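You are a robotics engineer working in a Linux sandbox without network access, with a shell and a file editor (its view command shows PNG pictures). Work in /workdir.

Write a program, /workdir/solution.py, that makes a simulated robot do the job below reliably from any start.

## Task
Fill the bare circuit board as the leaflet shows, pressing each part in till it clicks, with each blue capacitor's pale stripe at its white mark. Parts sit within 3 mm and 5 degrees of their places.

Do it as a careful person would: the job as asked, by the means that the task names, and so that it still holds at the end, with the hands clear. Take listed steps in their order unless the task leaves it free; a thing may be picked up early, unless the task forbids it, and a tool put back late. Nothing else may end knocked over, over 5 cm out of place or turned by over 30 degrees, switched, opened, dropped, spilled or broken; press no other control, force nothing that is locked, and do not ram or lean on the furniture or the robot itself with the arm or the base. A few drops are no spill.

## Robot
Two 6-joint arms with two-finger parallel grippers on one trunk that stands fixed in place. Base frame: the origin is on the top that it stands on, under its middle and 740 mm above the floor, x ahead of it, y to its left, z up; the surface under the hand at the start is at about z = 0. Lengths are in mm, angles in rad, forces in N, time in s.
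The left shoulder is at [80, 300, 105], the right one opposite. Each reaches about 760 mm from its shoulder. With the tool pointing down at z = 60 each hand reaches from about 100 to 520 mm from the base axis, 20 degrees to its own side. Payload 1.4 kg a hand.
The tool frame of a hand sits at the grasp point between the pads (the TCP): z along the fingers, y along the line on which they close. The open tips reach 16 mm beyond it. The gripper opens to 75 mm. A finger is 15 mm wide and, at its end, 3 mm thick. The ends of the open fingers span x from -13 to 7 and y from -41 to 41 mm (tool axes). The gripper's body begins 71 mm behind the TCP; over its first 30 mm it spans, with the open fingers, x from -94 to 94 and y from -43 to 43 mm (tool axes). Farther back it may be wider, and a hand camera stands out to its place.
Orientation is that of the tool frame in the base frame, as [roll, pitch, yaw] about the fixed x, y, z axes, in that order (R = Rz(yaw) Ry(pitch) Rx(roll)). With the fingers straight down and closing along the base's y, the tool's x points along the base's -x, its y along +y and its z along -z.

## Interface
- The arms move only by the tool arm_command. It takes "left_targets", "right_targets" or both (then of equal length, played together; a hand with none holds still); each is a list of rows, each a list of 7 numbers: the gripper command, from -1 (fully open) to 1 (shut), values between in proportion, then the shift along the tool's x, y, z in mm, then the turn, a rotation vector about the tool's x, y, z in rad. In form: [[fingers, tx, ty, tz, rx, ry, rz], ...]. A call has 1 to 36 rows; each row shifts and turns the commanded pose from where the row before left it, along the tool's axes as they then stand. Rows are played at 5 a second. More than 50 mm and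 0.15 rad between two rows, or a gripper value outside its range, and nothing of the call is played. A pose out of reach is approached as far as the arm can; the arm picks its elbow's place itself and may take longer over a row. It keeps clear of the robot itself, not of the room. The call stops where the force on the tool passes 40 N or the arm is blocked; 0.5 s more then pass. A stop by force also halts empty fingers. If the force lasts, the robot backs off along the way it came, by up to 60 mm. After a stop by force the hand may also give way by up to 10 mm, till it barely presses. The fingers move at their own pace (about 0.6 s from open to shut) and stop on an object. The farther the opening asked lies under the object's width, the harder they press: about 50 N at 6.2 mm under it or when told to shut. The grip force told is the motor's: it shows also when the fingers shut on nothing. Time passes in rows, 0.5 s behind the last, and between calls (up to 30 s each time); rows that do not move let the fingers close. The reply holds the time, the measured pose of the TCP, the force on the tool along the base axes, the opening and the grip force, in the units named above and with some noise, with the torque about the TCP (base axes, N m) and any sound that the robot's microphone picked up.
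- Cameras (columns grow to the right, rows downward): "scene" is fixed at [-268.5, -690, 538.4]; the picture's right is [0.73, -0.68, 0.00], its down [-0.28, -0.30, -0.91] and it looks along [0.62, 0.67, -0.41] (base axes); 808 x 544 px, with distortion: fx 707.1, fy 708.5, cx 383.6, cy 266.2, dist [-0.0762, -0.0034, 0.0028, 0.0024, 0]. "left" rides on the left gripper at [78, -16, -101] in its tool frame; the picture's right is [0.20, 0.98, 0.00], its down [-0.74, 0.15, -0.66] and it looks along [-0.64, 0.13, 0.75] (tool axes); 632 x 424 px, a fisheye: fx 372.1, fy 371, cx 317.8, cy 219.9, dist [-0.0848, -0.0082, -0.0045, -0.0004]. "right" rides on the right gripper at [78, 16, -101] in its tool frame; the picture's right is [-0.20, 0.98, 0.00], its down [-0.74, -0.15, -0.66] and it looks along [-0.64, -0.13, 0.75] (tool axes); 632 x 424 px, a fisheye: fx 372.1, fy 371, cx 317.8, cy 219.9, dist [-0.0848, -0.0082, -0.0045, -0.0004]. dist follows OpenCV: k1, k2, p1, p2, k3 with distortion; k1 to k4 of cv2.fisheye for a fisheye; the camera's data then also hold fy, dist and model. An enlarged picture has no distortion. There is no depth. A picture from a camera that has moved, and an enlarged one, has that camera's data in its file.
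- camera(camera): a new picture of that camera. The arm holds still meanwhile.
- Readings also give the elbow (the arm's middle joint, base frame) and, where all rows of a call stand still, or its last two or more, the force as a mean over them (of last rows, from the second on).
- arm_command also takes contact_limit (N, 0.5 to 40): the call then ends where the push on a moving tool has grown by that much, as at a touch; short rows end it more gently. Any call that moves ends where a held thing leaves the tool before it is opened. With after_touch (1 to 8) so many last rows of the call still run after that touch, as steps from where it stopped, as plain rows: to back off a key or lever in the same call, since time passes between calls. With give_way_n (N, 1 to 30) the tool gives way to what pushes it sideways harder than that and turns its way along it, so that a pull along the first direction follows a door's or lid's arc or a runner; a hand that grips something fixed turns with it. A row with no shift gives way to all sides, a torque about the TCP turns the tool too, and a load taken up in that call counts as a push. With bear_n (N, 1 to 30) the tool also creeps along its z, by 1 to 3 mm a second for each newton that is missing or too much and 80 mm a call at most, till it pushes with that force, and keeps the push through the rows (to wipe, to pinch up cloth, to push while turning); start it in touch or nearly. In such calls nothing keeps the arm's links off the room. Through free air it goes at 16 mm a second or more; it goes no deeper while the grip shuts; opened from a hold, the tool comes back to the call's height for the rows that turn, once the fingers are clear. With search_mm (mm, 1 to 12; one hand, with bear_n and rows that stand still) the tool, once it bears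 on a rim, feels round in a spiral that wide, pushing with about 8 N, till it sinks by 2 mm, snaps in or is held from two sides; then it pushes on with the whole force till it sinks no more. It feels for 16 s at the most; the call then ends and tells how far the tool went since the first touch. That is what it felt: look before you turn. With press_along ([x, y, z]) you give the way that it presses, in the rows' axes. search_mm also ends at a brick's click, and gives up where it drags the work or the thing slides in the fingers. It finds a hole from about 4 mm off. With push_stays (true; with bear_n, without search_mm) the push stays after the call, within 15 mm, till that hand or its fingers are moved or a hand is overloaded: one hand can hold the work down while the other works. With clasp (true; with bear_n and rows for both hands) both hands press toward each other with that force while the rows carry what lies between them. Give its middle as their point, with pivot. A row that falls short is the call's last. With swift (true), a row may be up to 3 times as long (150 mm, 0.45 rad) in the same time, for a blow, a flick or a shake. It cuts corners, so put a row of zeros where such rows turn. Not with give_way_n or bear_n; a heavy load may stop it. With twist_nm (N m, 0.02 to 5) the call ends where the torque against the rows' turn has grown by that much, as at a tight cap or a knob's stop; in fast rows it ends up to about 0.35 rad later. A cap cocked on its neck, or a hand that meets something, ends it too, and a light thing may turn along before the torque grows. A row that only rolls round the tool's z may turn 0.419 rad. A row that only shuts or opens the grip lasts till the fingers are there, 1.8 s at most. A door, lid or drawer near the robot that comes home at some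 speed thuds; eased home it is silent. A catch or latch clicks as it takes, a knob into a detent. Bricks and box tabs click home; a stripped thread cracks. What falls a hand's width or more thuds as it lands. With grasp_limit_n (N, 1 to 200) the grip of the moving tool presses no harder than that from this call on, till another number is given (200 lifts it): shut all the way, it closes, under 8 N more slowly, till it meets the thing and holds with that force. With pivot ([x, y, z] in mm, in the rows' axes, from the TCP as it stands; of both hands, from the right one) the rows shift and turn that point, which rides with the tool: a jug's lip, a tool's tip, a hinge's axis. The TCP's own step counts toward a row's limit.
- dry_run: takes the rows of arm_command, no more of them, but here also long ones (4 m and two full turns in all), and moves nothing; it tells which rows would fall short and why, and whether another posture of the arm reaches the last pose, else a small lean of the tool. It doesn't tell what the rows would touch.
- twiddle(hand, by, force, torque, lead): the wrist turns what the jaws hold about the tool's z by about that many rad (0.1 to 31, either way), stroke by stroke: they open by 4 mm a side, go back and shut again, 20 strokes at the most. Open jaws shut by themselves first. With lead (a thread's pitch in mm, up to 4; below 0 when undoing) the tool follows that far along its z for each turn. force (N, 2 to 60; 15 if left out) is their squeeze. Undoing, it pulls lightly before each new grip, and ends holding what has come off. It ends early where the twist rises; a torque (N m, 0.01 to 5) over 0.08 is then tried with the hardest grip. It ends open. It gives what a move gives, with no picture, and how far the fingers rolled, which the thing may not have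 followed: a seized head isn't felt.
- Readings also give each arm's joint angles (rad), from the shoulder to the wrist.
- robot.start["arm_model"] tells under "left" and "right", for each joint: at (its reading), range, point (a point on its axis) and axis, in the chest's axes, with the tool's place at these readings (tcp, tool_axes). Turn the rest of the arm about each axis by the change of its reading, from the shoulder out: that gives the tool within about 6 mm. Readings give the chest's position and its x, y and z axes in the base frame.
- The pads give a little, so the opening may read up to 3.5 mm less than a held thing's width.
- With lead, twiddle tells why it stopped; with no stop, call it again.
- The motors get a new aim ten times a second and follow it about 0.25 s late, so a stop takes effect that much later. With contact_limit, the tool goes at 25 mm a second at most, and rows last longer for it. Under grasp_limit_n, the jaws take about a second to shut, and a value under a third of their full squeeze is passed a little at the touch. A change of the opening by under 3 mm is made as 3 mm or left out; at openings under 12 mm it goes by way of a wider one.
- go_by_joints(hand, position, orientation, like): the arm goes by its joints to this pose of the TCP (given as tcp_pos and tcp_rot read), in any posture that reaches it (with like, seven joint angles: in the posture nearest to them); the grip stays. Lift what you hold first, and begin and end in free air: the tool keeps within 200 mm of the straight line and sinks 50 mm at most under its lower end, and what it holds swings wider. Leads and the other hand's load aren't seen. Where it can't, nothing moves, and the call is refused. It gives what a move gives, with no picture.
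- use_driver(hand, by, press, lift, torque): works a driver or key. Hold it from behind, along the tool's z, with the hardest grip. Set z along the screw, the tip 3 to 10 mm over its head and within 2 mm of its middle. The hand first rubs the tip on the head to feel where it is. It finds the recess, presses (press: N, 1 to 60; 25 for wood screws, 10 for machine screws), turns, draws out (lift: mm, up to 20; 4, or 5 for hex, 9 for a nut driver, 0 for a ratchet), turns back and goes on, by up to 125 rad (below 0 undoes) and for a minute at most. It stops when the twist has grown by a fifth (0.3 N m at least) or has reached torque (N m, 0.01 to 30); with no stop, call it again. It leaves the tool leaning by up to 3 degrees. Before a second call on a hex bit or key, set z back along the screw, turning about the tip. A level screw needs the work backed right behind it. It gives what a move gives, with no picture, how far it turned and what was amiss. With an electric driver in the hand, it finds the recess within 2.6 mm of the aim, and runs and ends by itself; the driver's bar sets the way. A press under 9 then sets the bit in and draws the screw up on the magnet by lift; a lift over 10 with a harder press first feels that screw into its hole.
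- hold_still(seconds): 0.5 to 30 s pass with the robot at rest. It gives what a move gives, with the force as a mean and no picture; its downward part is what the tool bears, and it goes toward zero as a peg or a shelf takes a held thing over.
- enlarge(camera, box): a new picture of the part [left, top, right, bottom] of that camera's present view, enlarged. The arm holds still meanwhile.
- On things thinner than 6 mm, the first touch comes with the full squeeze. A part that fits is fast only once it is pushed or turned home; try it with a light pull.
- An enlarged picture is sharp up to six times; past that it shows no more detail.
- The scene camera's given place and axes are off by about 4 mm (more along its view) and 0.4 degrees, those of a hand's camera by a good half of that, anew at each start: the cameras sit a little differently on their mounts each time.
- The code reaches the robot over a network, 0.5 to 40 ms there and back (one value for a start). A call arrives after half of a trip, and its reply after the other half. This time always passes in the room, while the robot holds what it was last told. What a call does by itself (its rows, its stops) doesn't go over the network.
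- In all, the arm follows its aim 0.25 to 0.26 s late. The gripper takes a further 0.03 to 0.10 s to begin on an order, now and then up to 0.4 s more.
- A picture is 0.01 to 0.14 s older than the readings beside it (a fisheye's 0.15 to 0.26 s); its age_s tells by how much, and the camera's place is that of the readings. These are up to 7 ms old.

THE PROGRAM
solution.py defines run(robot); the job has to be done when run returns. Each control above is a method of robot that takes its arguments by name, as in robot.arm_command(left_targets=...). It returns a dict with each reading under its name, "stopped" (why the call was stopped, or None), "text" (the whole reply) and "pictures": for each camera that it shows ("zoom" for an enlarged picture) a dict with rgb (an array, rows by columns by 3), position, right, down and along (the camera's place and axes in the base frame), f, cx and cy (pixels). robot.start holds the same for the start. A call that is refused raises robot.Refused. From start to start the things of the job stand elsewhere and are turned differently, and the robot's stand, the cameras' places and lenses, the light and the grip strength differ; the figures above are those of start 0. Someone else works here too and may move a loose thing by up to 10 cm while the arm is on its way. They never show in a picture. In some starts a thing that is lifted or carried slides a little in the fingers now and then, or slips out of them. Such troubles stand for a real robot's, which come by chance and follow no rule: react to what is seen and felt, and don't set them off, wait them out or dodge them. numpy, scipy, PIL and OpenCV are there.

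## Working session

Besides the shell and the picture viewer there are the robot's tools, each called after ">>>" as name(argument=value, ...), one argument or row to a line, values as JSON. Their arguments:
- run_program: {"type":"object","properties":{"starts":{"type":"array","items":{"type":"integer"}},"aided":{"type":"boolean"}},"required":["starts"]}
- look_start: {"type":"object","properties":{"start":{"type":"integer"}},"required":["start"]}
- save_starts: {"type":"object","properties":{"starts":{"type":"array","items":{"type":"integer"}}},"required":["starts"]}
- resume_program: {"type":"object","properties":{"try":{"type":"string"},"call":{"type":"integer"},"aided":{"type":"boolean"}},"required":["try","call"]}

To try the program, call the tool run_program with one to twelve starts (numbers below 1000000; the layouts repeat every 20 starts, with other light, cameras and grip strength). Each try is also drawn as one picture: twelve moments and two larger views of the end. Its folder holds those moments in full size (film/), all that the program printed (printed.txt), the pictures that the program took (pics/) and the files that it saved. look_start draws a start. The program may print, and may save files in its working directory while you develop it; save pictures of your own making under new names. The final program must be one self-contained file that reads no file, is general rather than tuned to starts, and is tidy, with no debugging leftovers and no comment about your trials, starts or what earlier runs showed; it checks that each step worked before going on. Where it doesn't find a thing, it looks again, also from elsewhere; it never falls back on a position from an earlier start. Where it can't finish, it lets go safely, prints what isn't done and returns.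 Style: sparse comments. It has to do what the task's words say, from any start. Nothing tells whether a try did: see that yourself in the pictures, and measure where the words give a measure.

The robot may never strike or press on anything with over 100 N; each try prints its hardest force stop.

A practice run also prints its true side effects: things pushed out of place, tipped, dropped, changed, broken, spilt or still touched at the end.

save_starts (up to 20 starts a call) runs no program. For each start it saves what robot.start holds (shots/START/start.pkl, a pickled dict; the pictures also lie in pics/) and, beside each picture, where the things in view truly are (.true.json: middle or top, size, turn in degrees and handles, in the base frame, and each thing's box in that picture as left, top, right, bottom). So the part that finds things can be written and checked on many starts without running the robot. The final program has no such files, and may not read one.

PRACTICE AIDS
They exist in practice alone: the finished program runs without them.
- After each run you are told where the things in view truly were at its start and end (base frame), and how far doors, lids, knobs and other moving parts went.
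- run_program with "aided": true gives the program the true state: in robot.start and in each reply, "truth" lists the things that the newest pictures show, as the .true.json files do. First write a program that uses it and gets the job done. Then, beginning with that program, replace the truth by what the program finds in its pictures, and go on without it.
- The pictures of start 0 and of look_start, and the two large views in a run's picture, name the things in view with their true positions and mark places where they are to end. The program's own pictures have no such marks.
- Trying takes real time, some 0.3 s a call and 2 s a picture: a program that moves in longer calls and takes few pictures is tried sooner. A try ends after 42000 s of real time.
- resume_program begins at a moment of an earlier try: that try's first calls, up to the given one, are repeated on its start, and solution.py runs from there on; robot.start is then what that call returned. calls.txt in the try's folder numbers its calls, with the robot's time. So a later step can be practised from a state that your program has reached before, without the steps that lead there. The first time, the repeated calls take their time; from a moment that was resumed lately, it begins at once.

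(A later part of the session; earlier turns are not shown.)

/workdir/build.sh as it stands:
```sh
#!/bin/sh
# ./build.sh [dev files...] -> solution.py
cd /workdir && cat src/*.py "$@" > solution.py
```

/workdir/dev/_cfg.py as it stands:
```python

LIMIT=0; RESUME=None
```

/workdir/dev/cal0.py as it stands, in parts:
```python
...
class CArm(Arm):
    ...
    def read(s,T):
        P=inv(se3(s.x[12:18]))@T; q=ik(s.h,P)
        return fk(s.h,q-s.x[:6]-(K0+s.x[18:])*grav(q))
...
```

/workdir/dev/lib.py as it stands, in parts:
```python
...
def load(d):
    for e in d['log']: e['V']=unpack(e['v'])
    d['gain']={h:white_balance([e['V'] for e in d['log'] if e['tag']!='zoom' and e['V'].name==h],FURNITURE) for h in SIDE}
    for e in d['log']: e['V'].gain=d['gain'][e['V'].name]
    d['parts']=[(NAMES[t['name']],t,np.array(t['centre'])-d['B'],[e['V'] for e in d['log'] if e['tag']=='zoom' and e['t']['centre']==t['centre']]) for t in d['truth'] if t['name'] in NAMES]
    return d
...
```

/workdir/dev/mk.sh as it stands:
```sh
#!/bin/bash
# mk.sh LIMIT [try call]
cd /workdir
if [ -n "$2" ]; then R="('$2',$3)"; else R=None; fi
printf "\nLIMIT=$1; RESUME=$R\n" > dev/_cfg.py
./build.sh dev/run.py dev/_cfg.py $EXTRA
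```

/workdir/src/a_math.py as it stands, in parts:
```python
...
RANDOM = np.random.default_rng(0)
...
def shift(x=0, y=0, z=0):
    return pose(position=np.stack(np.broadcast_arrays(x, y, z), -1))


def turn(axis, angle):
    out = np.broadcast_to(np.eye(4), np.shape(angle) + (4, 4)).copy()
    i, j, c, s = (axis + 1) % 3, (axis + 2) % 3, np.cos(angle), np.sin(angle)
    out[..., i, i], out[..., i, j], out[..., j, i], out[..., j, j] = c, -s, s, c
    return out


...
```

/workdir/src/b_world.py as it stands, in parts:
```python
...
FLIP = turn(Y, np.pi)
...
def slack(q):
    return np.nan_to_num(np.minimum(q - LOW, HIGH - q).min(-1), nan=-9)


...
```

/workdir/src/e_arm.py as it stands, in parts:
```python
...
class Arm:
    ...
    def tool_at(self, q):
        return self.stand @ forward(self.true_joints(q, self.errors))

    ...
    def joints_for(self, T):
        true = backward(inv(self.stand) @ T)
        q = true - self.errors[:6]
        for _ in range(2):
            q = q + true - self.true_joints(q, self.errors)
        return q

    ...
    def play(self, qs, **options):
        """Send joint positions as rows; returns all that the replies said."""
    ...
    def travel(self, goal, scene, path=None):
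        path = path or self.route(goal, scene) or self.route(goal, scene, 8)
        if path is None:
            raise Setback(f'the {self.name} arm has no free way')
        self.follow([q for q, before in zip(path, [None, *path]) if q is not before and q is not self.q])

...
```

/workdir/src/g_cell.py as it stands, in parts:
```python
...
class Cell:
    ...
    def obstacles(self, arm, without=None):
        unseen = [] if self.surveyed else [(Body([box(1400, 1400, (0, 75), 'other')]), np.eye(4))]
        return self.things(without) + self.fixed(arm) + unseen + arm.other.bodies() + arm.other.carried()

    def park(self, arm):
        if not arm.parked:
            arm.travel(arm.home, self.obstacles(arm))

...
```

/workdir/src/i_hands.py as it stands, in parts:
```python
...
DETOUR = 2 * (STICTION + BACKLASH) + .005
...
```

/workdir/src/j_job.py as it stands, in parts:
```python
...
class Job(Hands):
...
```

View /workdir/a.png

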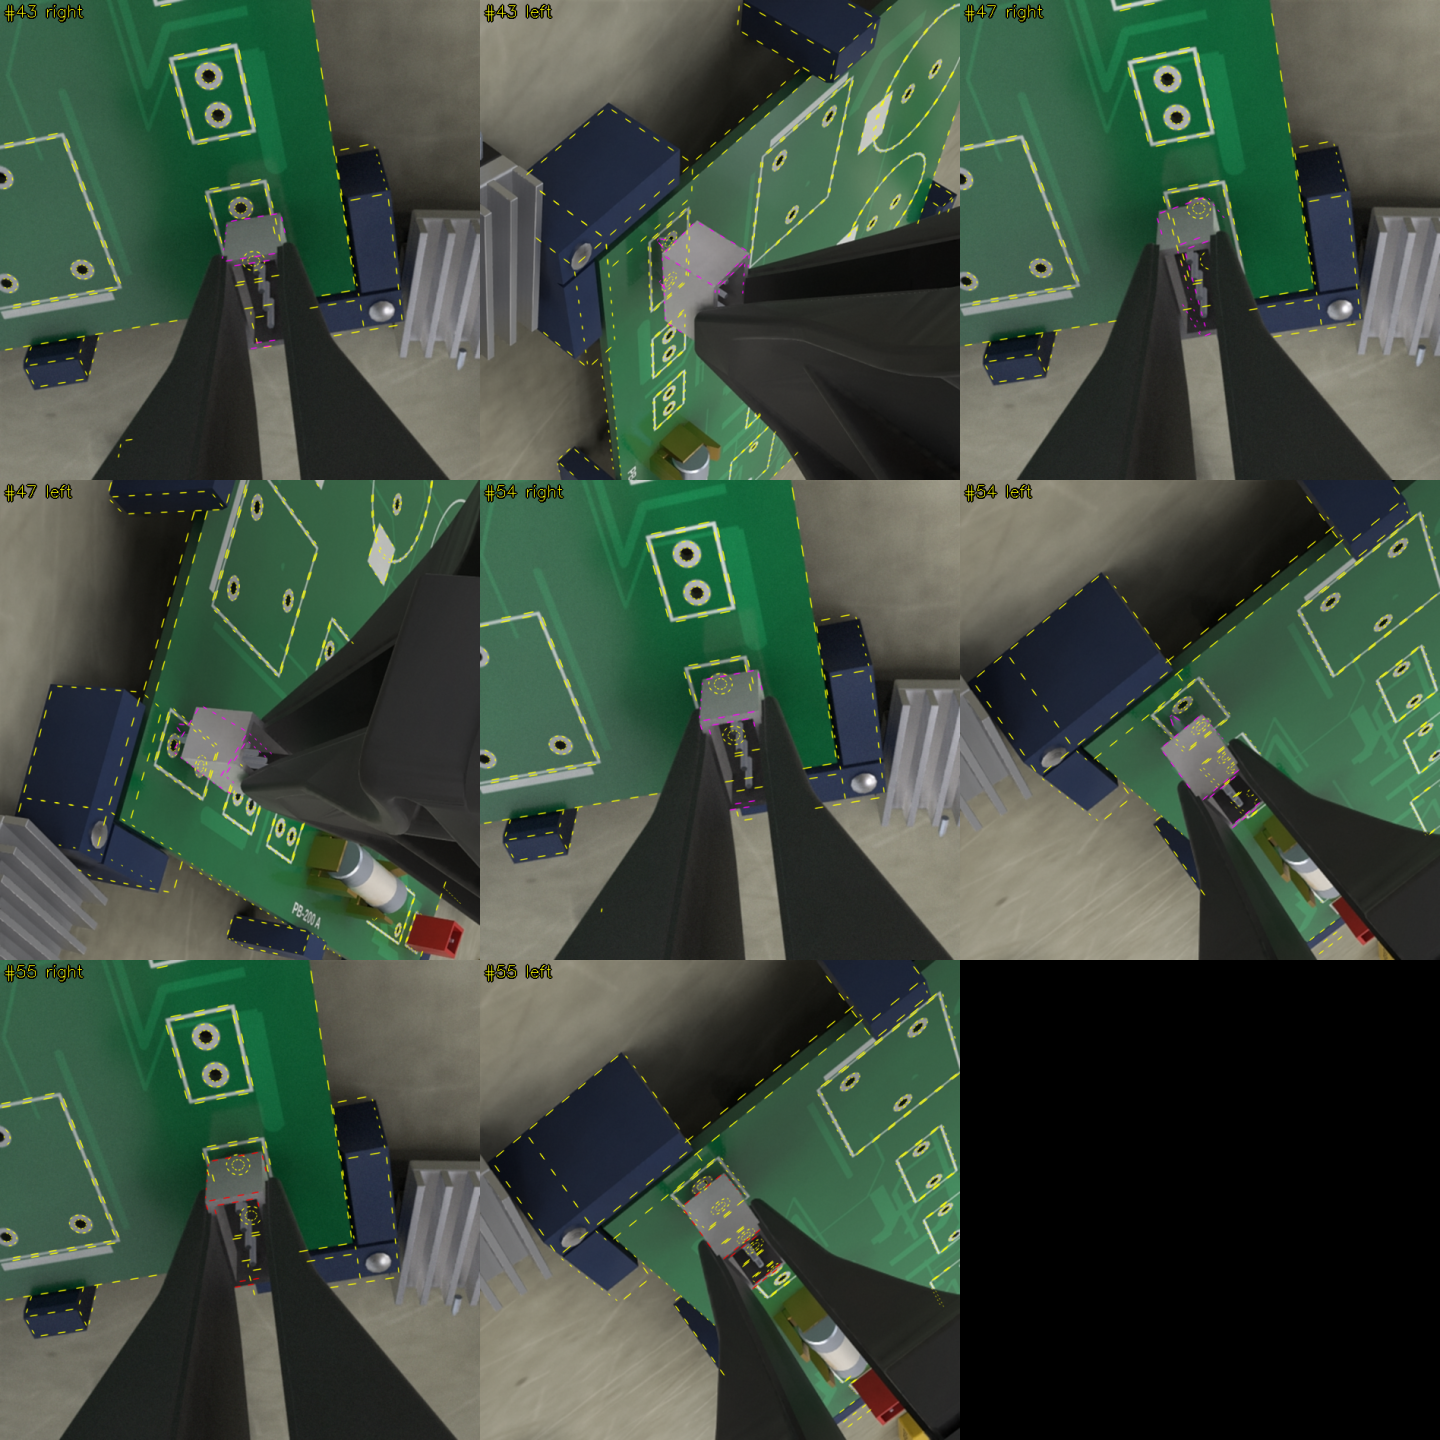

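```bash
cd /workdir && cat > dev/e10.py <<'EOF'

def experiment(job):
    arm=[a for a in job.arms if a.load][0]; part=arm.load; D={}
    job.park(arm.other)
    for name,place in (('far',(-46,78)),('near',(-46,-150))):
        T=arm.tool_at(arm.q); T=shift(*place,92)@turn(Z,np.pi/2)@FLIP
        if slack(arm.joints_for(T))<.1: T=T@turn(Z,np.pi)
        q0=arm.joints_for(T); arm.travel(arm.joints_for(shift(z=15)@T),job.obstacles(arm))
        at=lambda x=0,y=0,z=0: arm.joints_for(shift(x,y,z)@T)
        def go(tag,qs): arm.play(qs); D.setdefault(name+' '+tag,[]).append((qs[-1],arm.motors,arm.tool_at(arm.motors)[:3,3]-arm.tool_at(qs[-1])[:3,3],arm.tool_at(qs[-1])[:3,3]-T[:3,3]))
        for z in list(range(15,-1,-1))+list(range(0,16))+list(range(15,-1,-1)): go('stair',[at(z=z)]*2)
        for tag,down in (('now',(1,1,.8,.6,.45,.3,.18,.08,0,0)),('fast',(1,1,0,0,0)),('mid',(1,1,.66,.33,0,0,0)),('slow',(1,1,*np.linspace(1,0,20),0))):
            for k in range(10):
                d=RANDOM.normal(0,1,2)*(k>3); aim=at(*d); lift=at(*d,12)-aim
                top=aim+np.where(lift<-.003,-1,1)*np.maximum(np.abs(lift),DETOUR)
                go(tag,[arm.aim+lift*.6,arm.aim+lift,top,top,top]+[aim+s*lift for s in down])
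        for k in range(10):
            d=RANDOM.normal(0,1,2)*(k>3); aim=at(*d); lift=at(*d,12)-aim
            top=aim+np.where(lift<-.003,-1,1)*np.maximum(np.abs(lift),2*DETOUR)
            go('diag',[(arm.aim+top)/2,top,top,top]+[aim+s*(top-aim) for s in (.8,.6,.4,.2,0,0,0)])
        for k in range(4): go('wait',[aim]*10)
    pickle.dump(D,open('exp.pkl','wb')); raise KeyboardInterrupt
Job.work=experiment
EOF
EXTRA=dev/e10.py dev/mk.sh 0 023_start0 327
```

```text
(no output)
```

>>> resume_program(
  try="023_start0",
  call=327,
)

```text
start 0: the program ran to its end; ended at 1155 s after 206 calls; force stops 0; side effects: cb header0 is still touched; picture: runs/024_start0/film.png
truly, at the start (base frame, mm): cartridge fuse middle [470.0, -222.0, 20.0], turned 106.0 degrees; white header middle [179.0, 164.0, 20.0], turned -83.0 degrees; red header middle [153.0, -103.0, 9.0], turned -90.0 degrees; film capacitor middle [316.0, 172.0, 21.0], turned 111.0 degrees; film capacitor middle [314.0, -300.0, 21.0], turned -101.0 degrees; power relay middle [214.0, 109.0, 29.0], turned 132.0 degrees; cement resistor middle [211.0, -85.0, 20.0], turned 135.0 degrees; cement resistor middle [140.0, 126.0, 5.0], turned 166.0 degrees; finned rectifier middle [263.0, 37.0, 23.0], turned -13.0 degrees; ring choke middle [462.0, -33.0, 25.0], turned -112.0 degrees; electrolytic capacitor middle [408.0, 144.0, 31.0], turned 47.0 degrees; electrolytic capacitor middle [474.0, 65.0, 31.0], turned 9.0 degrees; electrolytic capacitor middle [472.0, -164.0, 31.0], turned -116.0 degrees; electrolytic capacitor middle [465.0, -339.0, 31.0], turned -137.0 degrees; bare board middle [353.0, -70.0, 38.0], turned -90.0 degrees; board kit pallet middle [443.0, -70.0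, 20.0], turned -90.0 degrees
truly, at the end (base frame, mm): cartridge fuse middle [307.0, -83.0, 42.0], turned -90.0 degrees; white header middle [309.0, -207.0, 87.0], turned 91.0 degrees; red header middle [307.0, -154.0, 37.0], turned 90.0 degrees; film capacitor middle [316.0, 172.0, 21.0], turned 111.0 degrees; film capacitor middle [314.0, -300.0, 21.0], turned -101.0 degrees; power relay middle [214.0, 109.0, 29.0], turned 132.0 degrees; cement resistor middle [211.0, -85.0, 20.0], turned 135.0 degrees; cement resistor middle [140.0, 126.0, 5.0], turned 166.0 degrees; finned rectifier middle [263.0, 37.0, 23.0], turned -13.0 degrees; ring choke middle [462.0, -33.0, 25.0], turned -112.0 degrees; electrolytic capacitor middle [408.0, 144.0, 31.0], turned 47.0 degrees; electrolytic capacitor middle [474.0, 65.0, 31.0], turned 9.0 degrees; electrolytic capacitor middle [472.0, -164.0, 31.0], turned -116.0 degrees; electrolytic capacitor middle [465.0, -339.0, 31.0], turned -137.0 degrees; bare board middle [353.0, -70.0, 38.0], turned -90.0 degrees; board kit pallet middle [443.0, -70.0, 20.0], turned -90.0 degrees
2 seated 533 calls 2 s cpu
```

```bash
cd /workdir && cat > dev/t.py <<'EOF'
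exec(open('/workdir/dev/lib.py').read())
np.set_printoptions(precision=1)
D=pickle.load(open('runs/024_start0/exp.pkl','rb'))
for k,v in D.items():
    aim,q,e,c=map(np.array,zip(*v)); r=(q-aim)*1e3
    if 'stair' in k:
        print(k)
        for i in range(0,len(v),2 if 'far' in k else 4): print(f'  {c[i,2]:4.0f}',r[i,:5],e[i])
    else: print(k,'res',r.mean(0),'sd',r.std(0),'xyz',e.mean(0),'sd same',e[1:4].std(0),'sd all',e.std(0))
EOF
python dev/t.py
```

```text
far stair
    15 [ 3.5 -7.5 15.1 -8.9 -6.9] [-0.8 -0.7 -0.7]
    13 [ 2.4 -5.8 14.6 -6.5 -6.5] [-0.8 -1.4 -1.1]
    11 [ 1.8 -5.7 16.2 -5.7 -6.7] [-0.9 -2.  -1.4]
     9 [ 1.5 -3.9 15.7 -7.  -6.8] [-0.6 -1.7 -2. ]
     7 [ 2.2 -3.9 13.8 -3.2 -6.4] [-1.1 -2.  -1.5]
     5 [ 1.5 -2.8  7.4 -2.2 -6.7] [-0.2 -1.2 -0.5]
     3 [ 0.3 -2.7  9.5 -1.3 -6.3] [-0.2 -2.  -0.9]
     1 [ 1.  -1.5 11.2 -2.8 -6.8] [-0.4 -1.9 -1.8]
    -0 [ 0.7 -0.5  6.6 -2.3 -6.9] [ 0.2 -1.3 -1.2]
     2 [-0.6 -1.8 12.6 -7.9 -6.7] [ 0.7 -1.5 -2.2]
     4 [  0.4  -2.2  19.8 -12.2  -6.3] [ 0.  -1.7 -3.7]
     6 [ 1.2 -3.9 14.8 -8.  -6.9] [-0.1 -1.5 -1.9]
     8 [  0.6  -4.4  21.  -14.6  -6.3] [ 0.1 -1.4 -3.3]
    10 [  1.7  -4.9  21.6 -13.6  -6.7] [-0.4 -1.4 -3.2]
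    12 [  1.6  -6.3  17.3 -10.4  -6.7] [-0.2 -1.3 -1.6]
    14 [ 0.2 -8.6 16.5 -9.9 -6.6] [ 0.2 -1.5 -0.6]
    15 [ 1.2 -9.2 14.5 -9.2 -7. ] [ 0.1 -1.1  0.1]
    13 [ 0.5 -7.4 20.8 -8.8 -6.4] [-0.5 -2.4 -1.9]
    11 [ 1.7 -6.5 11.5 -1.6 -6.7] [-0.7 -2.   0. ]
     9 [ 1.3 -5.2  7.6 -1.9 -6.9] [-0.1 -1.3  0.4]
     7 [ 0.7 -3.7  9.4 -2.8 -7.1] [ 0.  -1.6 -0.6]
     5 [ 0.3 -2.4 11.9 -3.  -7.2] [-0.1 -2.2 -1.6]
     3 [ 0.1 -2.3  3.3  1.6 -6.4] [ 0.3 -1.5  0.3]
     1 [-0.1 -1.7 12.6 -5.2 -6.5] [ 0.1 -1.9 -2.1]
far now res [ 4.7 -3.2 12.2 -4.6 -0.1 -0.3] sd [2.4 2.4 6.6 6.3 0.9 2.9] xyz [-2.3 -0.3 -1.7] sd same [0.4 0.5 0.4] sd all [0.8 0.5 1.4]
far fast res [ 9.7 -5.1 20.4 -8.4 -0.7 -3.1] sd [2.  2.5 4.9 4.  1.9 2. ] xyz [-4.4 -0.1 -2.9] sd same [0.5 0.  1. ] sd all [0.8 0.5 1. ]
far mid res [ 9.4 -1.5 10.5 -2.5 -1.2 -4. ] sd [1.8 3.7 7.8 5.  1.7 1.7] xyz [-3.9  0.5 -1.8] sd same [0.3 1.  0.3] sd all [0.6 0.9 1.2]
far slow res [  7.8  12.3 -27.   20.4  -0.9  -3.9] sd [ 1.5  6.6 15.5  9.9  1.4  2. ] xyz [-1.9  2.6  2. ] sd same [0.3 0.3 0.6] sd all [1.  0.8 1.4]
far diag res [  9.5  22.7 -49.3  33.6  -2.4  -4.1] sd [2.5 3.5 5.6 3.5 2.4 2.8] xyz [-1.4  4.3  3.4] sd same [0.2 0.2 0.5] sd all [0.5 0.8 0.5]
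far wait res [ 11.4  22.9 -49.8  35.4  -3.7  -7.8] sd [0. 0. 0. 0. 0. 0.] xyz [-2.1  4.3  3.5] sd same [0. 0. 0.] sd all [0. 0. 0.]
near stair
    15 [ 20.1   1.4 -26.6  27.5  -5.4] [-2.2  3.9  6.6]
    11 [ 16.8   1.  -29.2  24.8  -6.9] [-0.3  3.7  7.3]
     7 [ 17.2  -0.9 -26.6  25.5  -6.6] [-1.1  3.4  7.1]
     3 [ 17.   -2.7 -24.   25.5  -6.7] [-1.5  3.1  6.9]
    -0 [ 17.3  -4.5 -25.   27.5  -7.6] [-1.6  3.   7.6]
     4 [ 18.3  -2.3 -16.4  17.6  -7.1] [-1.7  3.3  4.9]
     8 [ 17.   -0.9 -12.6  11.3  -6.8] [-1.3  3.2  3.6]
    12 [ 18.6   0.9 -18.6  16.1  -7. ] [-1.1  3.7  4.7]
    15 [ 15.8   1.7 -13.1  12.7  -7. ] [-1.3  2.8  3.1]
    11 [ 16.6  -0.2 -24.7  23.6  -7.1] [-1.1  3.2  6.5]
     7 [ 17.3  -1.  -26.9  26.2  -6.6] [-1.2  3.4  7.2]
     3 [ 16.9  -3.3 -25.5  27.6  -6.8] [-1.6  3.   7.4]
near now res [ 16.9  -4.3 -24.   23.6  -2.5 -15.8] sd [2.6 2.1 2.7 2.2 1.8 3.5] xyz [-1.3  3.9  7. ] sd same [0.3 0.3 0.5] sd all [0.7 0.5 0.7]
near fast res [ 17.8  -5.8 -22.7  21.7  -2.3 -16.5] sd [4.5 3.7 4.9 3.  1.8 4.1] xyz [-1.3  4.2  7. ] sd same [1.1 0.4 1.2] sd all [1.2 0.7 0.7]
near mid res [ 17.7  -6.6 -26.7  25.8  -2.4 -15.4] sd [1.8 3.1 2.9 4.2 2.3 2.9] xyz [-1.2  4.2  8.2] sd same [0.4 0.1 0.4] sd all [0.4 0.4 0.9]
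near slow res [ 23.9   7.9 -53.4  40.1  -4.6 -23.2] sd [ 4.   5.9 13.6  7.3  2.1  5.2] xyz [ 1.2  7.2 11.5] sd same [0.1 0.4 0.5] sd all [1.2 1.7 2.1]
near diag res [ 26.9   9.2 -70.4  51.9  -0.4 -21.3] sd [3.4 4.2 3.  2.6 3.1 3.6] xyz [ 2.   9.3 15.2] sd same [0.8 0.3 0.6] sd all [0.6 0.7 0.7]
near wait res [ 23.1   7.3 -75.2  58.7   4.9 -14.5] sd [0. 0. 0. 0. 0. 0.] xyz [ 1.9  8.9 16.7] sd same [0. 0. 0.] sd all [0. 0. 0.]
```

```bash
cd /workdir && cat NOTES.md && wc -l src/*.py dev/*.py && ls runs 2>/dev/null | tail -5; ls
```

```text
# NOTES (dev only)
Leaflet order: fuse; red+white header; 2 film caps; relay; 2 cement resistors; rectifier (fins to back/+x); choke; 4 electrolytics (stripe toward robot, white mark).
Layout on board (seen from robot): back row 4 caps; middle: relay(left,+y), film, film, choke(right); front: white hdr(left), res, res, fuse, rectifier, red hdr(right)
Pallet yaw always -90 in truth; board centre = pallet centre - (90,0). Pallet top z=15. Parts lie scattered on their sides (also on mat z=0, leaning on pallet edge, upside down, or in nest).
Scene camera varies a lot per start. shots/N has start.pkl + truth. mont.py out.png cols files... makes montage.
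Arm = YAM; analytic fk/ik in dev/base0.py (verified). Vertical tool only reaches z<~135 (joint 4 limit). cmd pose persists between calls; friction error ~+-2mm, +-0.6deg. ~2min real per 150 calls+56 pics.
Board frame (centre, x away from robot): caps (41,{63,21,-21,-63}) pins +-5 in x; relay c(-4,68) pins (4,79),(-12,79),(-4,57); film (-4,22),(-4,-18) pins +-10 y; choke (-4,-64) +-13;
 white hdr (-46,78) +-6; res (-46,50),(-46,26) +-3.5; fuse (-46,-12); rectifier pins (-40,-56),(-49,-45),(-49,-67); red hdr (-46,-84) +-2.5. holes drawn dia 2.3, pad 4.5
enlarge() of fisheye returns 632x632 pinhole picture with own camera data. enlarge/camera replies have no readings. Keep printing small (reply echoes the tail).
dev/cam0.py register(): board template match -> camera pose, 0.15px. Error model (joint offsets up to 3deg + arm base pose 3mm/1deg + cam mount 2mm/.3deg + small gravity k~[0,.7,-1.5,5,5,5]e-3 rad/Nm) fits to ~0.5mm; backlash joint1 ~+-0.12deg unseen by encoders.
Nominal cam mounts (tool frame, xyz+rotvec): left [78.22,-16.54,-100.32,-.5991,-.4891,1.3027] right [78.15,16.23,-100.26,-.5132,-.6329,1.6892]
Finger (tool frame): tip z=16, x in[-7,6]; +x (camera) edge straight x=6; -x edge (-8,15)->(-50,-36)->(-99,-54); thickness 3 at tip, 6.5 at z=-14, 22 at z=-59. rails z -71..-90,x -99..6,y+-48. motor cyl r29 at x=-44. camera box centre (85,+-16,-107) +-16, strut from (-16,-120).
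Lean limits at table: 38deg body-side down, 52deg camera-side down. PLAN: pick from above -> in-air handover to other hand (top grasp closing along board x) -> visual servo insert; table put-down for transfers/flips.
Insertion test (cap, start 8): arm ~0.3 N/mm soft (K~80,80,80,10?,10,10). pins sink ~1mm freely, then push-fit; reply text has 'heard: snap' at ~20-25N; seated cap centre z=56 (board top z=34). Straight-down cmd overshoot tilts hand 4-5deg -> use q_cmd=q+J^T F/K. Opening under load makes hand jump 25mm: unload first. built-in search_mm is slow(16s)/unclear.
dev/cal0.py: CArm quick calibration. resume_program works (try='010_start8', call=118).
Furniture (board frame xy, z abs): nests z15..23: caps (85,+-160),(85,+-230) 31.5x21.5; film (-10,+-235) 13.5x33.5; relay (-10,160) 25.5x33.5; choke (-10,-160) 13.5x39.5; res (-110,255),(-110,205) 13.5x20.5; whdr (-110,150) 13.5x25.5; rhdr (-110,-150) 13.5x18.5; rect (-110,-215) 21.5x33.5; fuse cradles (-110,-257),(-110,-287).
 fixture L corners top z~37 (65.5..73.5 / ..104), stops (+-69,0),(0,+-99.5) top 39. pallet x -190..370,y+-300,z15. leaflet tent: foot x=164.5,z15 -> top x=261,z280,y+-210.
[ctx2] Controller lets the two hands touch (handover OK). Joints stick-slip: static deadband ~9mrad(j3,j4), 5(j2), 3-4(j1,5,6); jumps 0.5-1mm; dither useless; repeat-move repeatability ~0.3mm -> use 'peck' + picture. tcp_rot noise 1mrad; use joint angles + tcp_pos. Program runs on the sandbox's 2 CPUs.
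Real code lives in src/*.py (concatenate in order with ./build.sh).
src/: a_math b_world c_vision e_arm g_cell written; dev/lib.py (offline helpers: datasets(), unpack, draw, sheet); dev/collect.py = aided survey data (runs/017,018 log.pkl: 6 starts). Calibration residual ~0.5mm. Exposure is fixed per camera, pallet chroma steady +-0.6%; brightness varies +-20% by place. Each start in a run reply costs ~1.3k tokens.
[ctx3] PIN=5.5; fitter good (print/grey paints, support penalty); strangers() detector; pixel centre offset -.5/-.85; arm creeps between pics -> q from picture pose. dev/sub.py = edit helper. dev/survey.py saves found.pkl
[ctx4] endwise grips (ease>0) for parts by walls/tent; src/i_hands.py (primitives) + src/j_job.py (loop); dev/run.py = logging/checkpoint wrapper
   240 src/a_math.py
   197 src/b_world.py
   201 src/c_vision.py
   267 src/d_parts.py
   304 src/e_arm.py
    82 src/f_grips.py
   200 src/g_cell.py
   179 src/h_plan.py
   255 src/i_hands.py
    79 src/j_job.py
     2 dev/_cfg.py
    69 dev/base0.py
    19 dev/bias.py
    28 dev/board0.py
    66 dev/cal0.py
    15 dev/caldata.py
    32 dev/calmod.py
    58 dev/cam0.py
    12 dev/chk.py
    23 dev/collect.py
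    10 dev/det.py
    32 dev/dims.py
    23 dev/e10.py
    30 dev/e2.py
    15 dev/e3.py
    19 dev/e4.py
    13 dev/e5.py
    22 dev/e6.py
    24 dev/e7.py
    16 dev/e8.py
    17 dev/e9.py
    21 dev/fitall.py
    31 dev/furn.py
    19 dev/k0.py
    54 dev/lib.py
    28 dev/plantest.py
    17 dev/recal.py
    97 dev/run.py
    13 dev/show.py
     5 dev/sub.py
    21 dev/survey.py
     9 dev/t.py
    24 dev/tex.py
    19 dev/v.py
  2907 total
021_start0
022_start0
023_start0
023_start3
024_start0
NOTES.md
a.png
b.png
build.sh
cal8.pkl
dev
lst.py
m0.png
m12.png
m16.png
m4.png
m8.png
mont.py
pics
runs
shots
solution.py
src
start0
```

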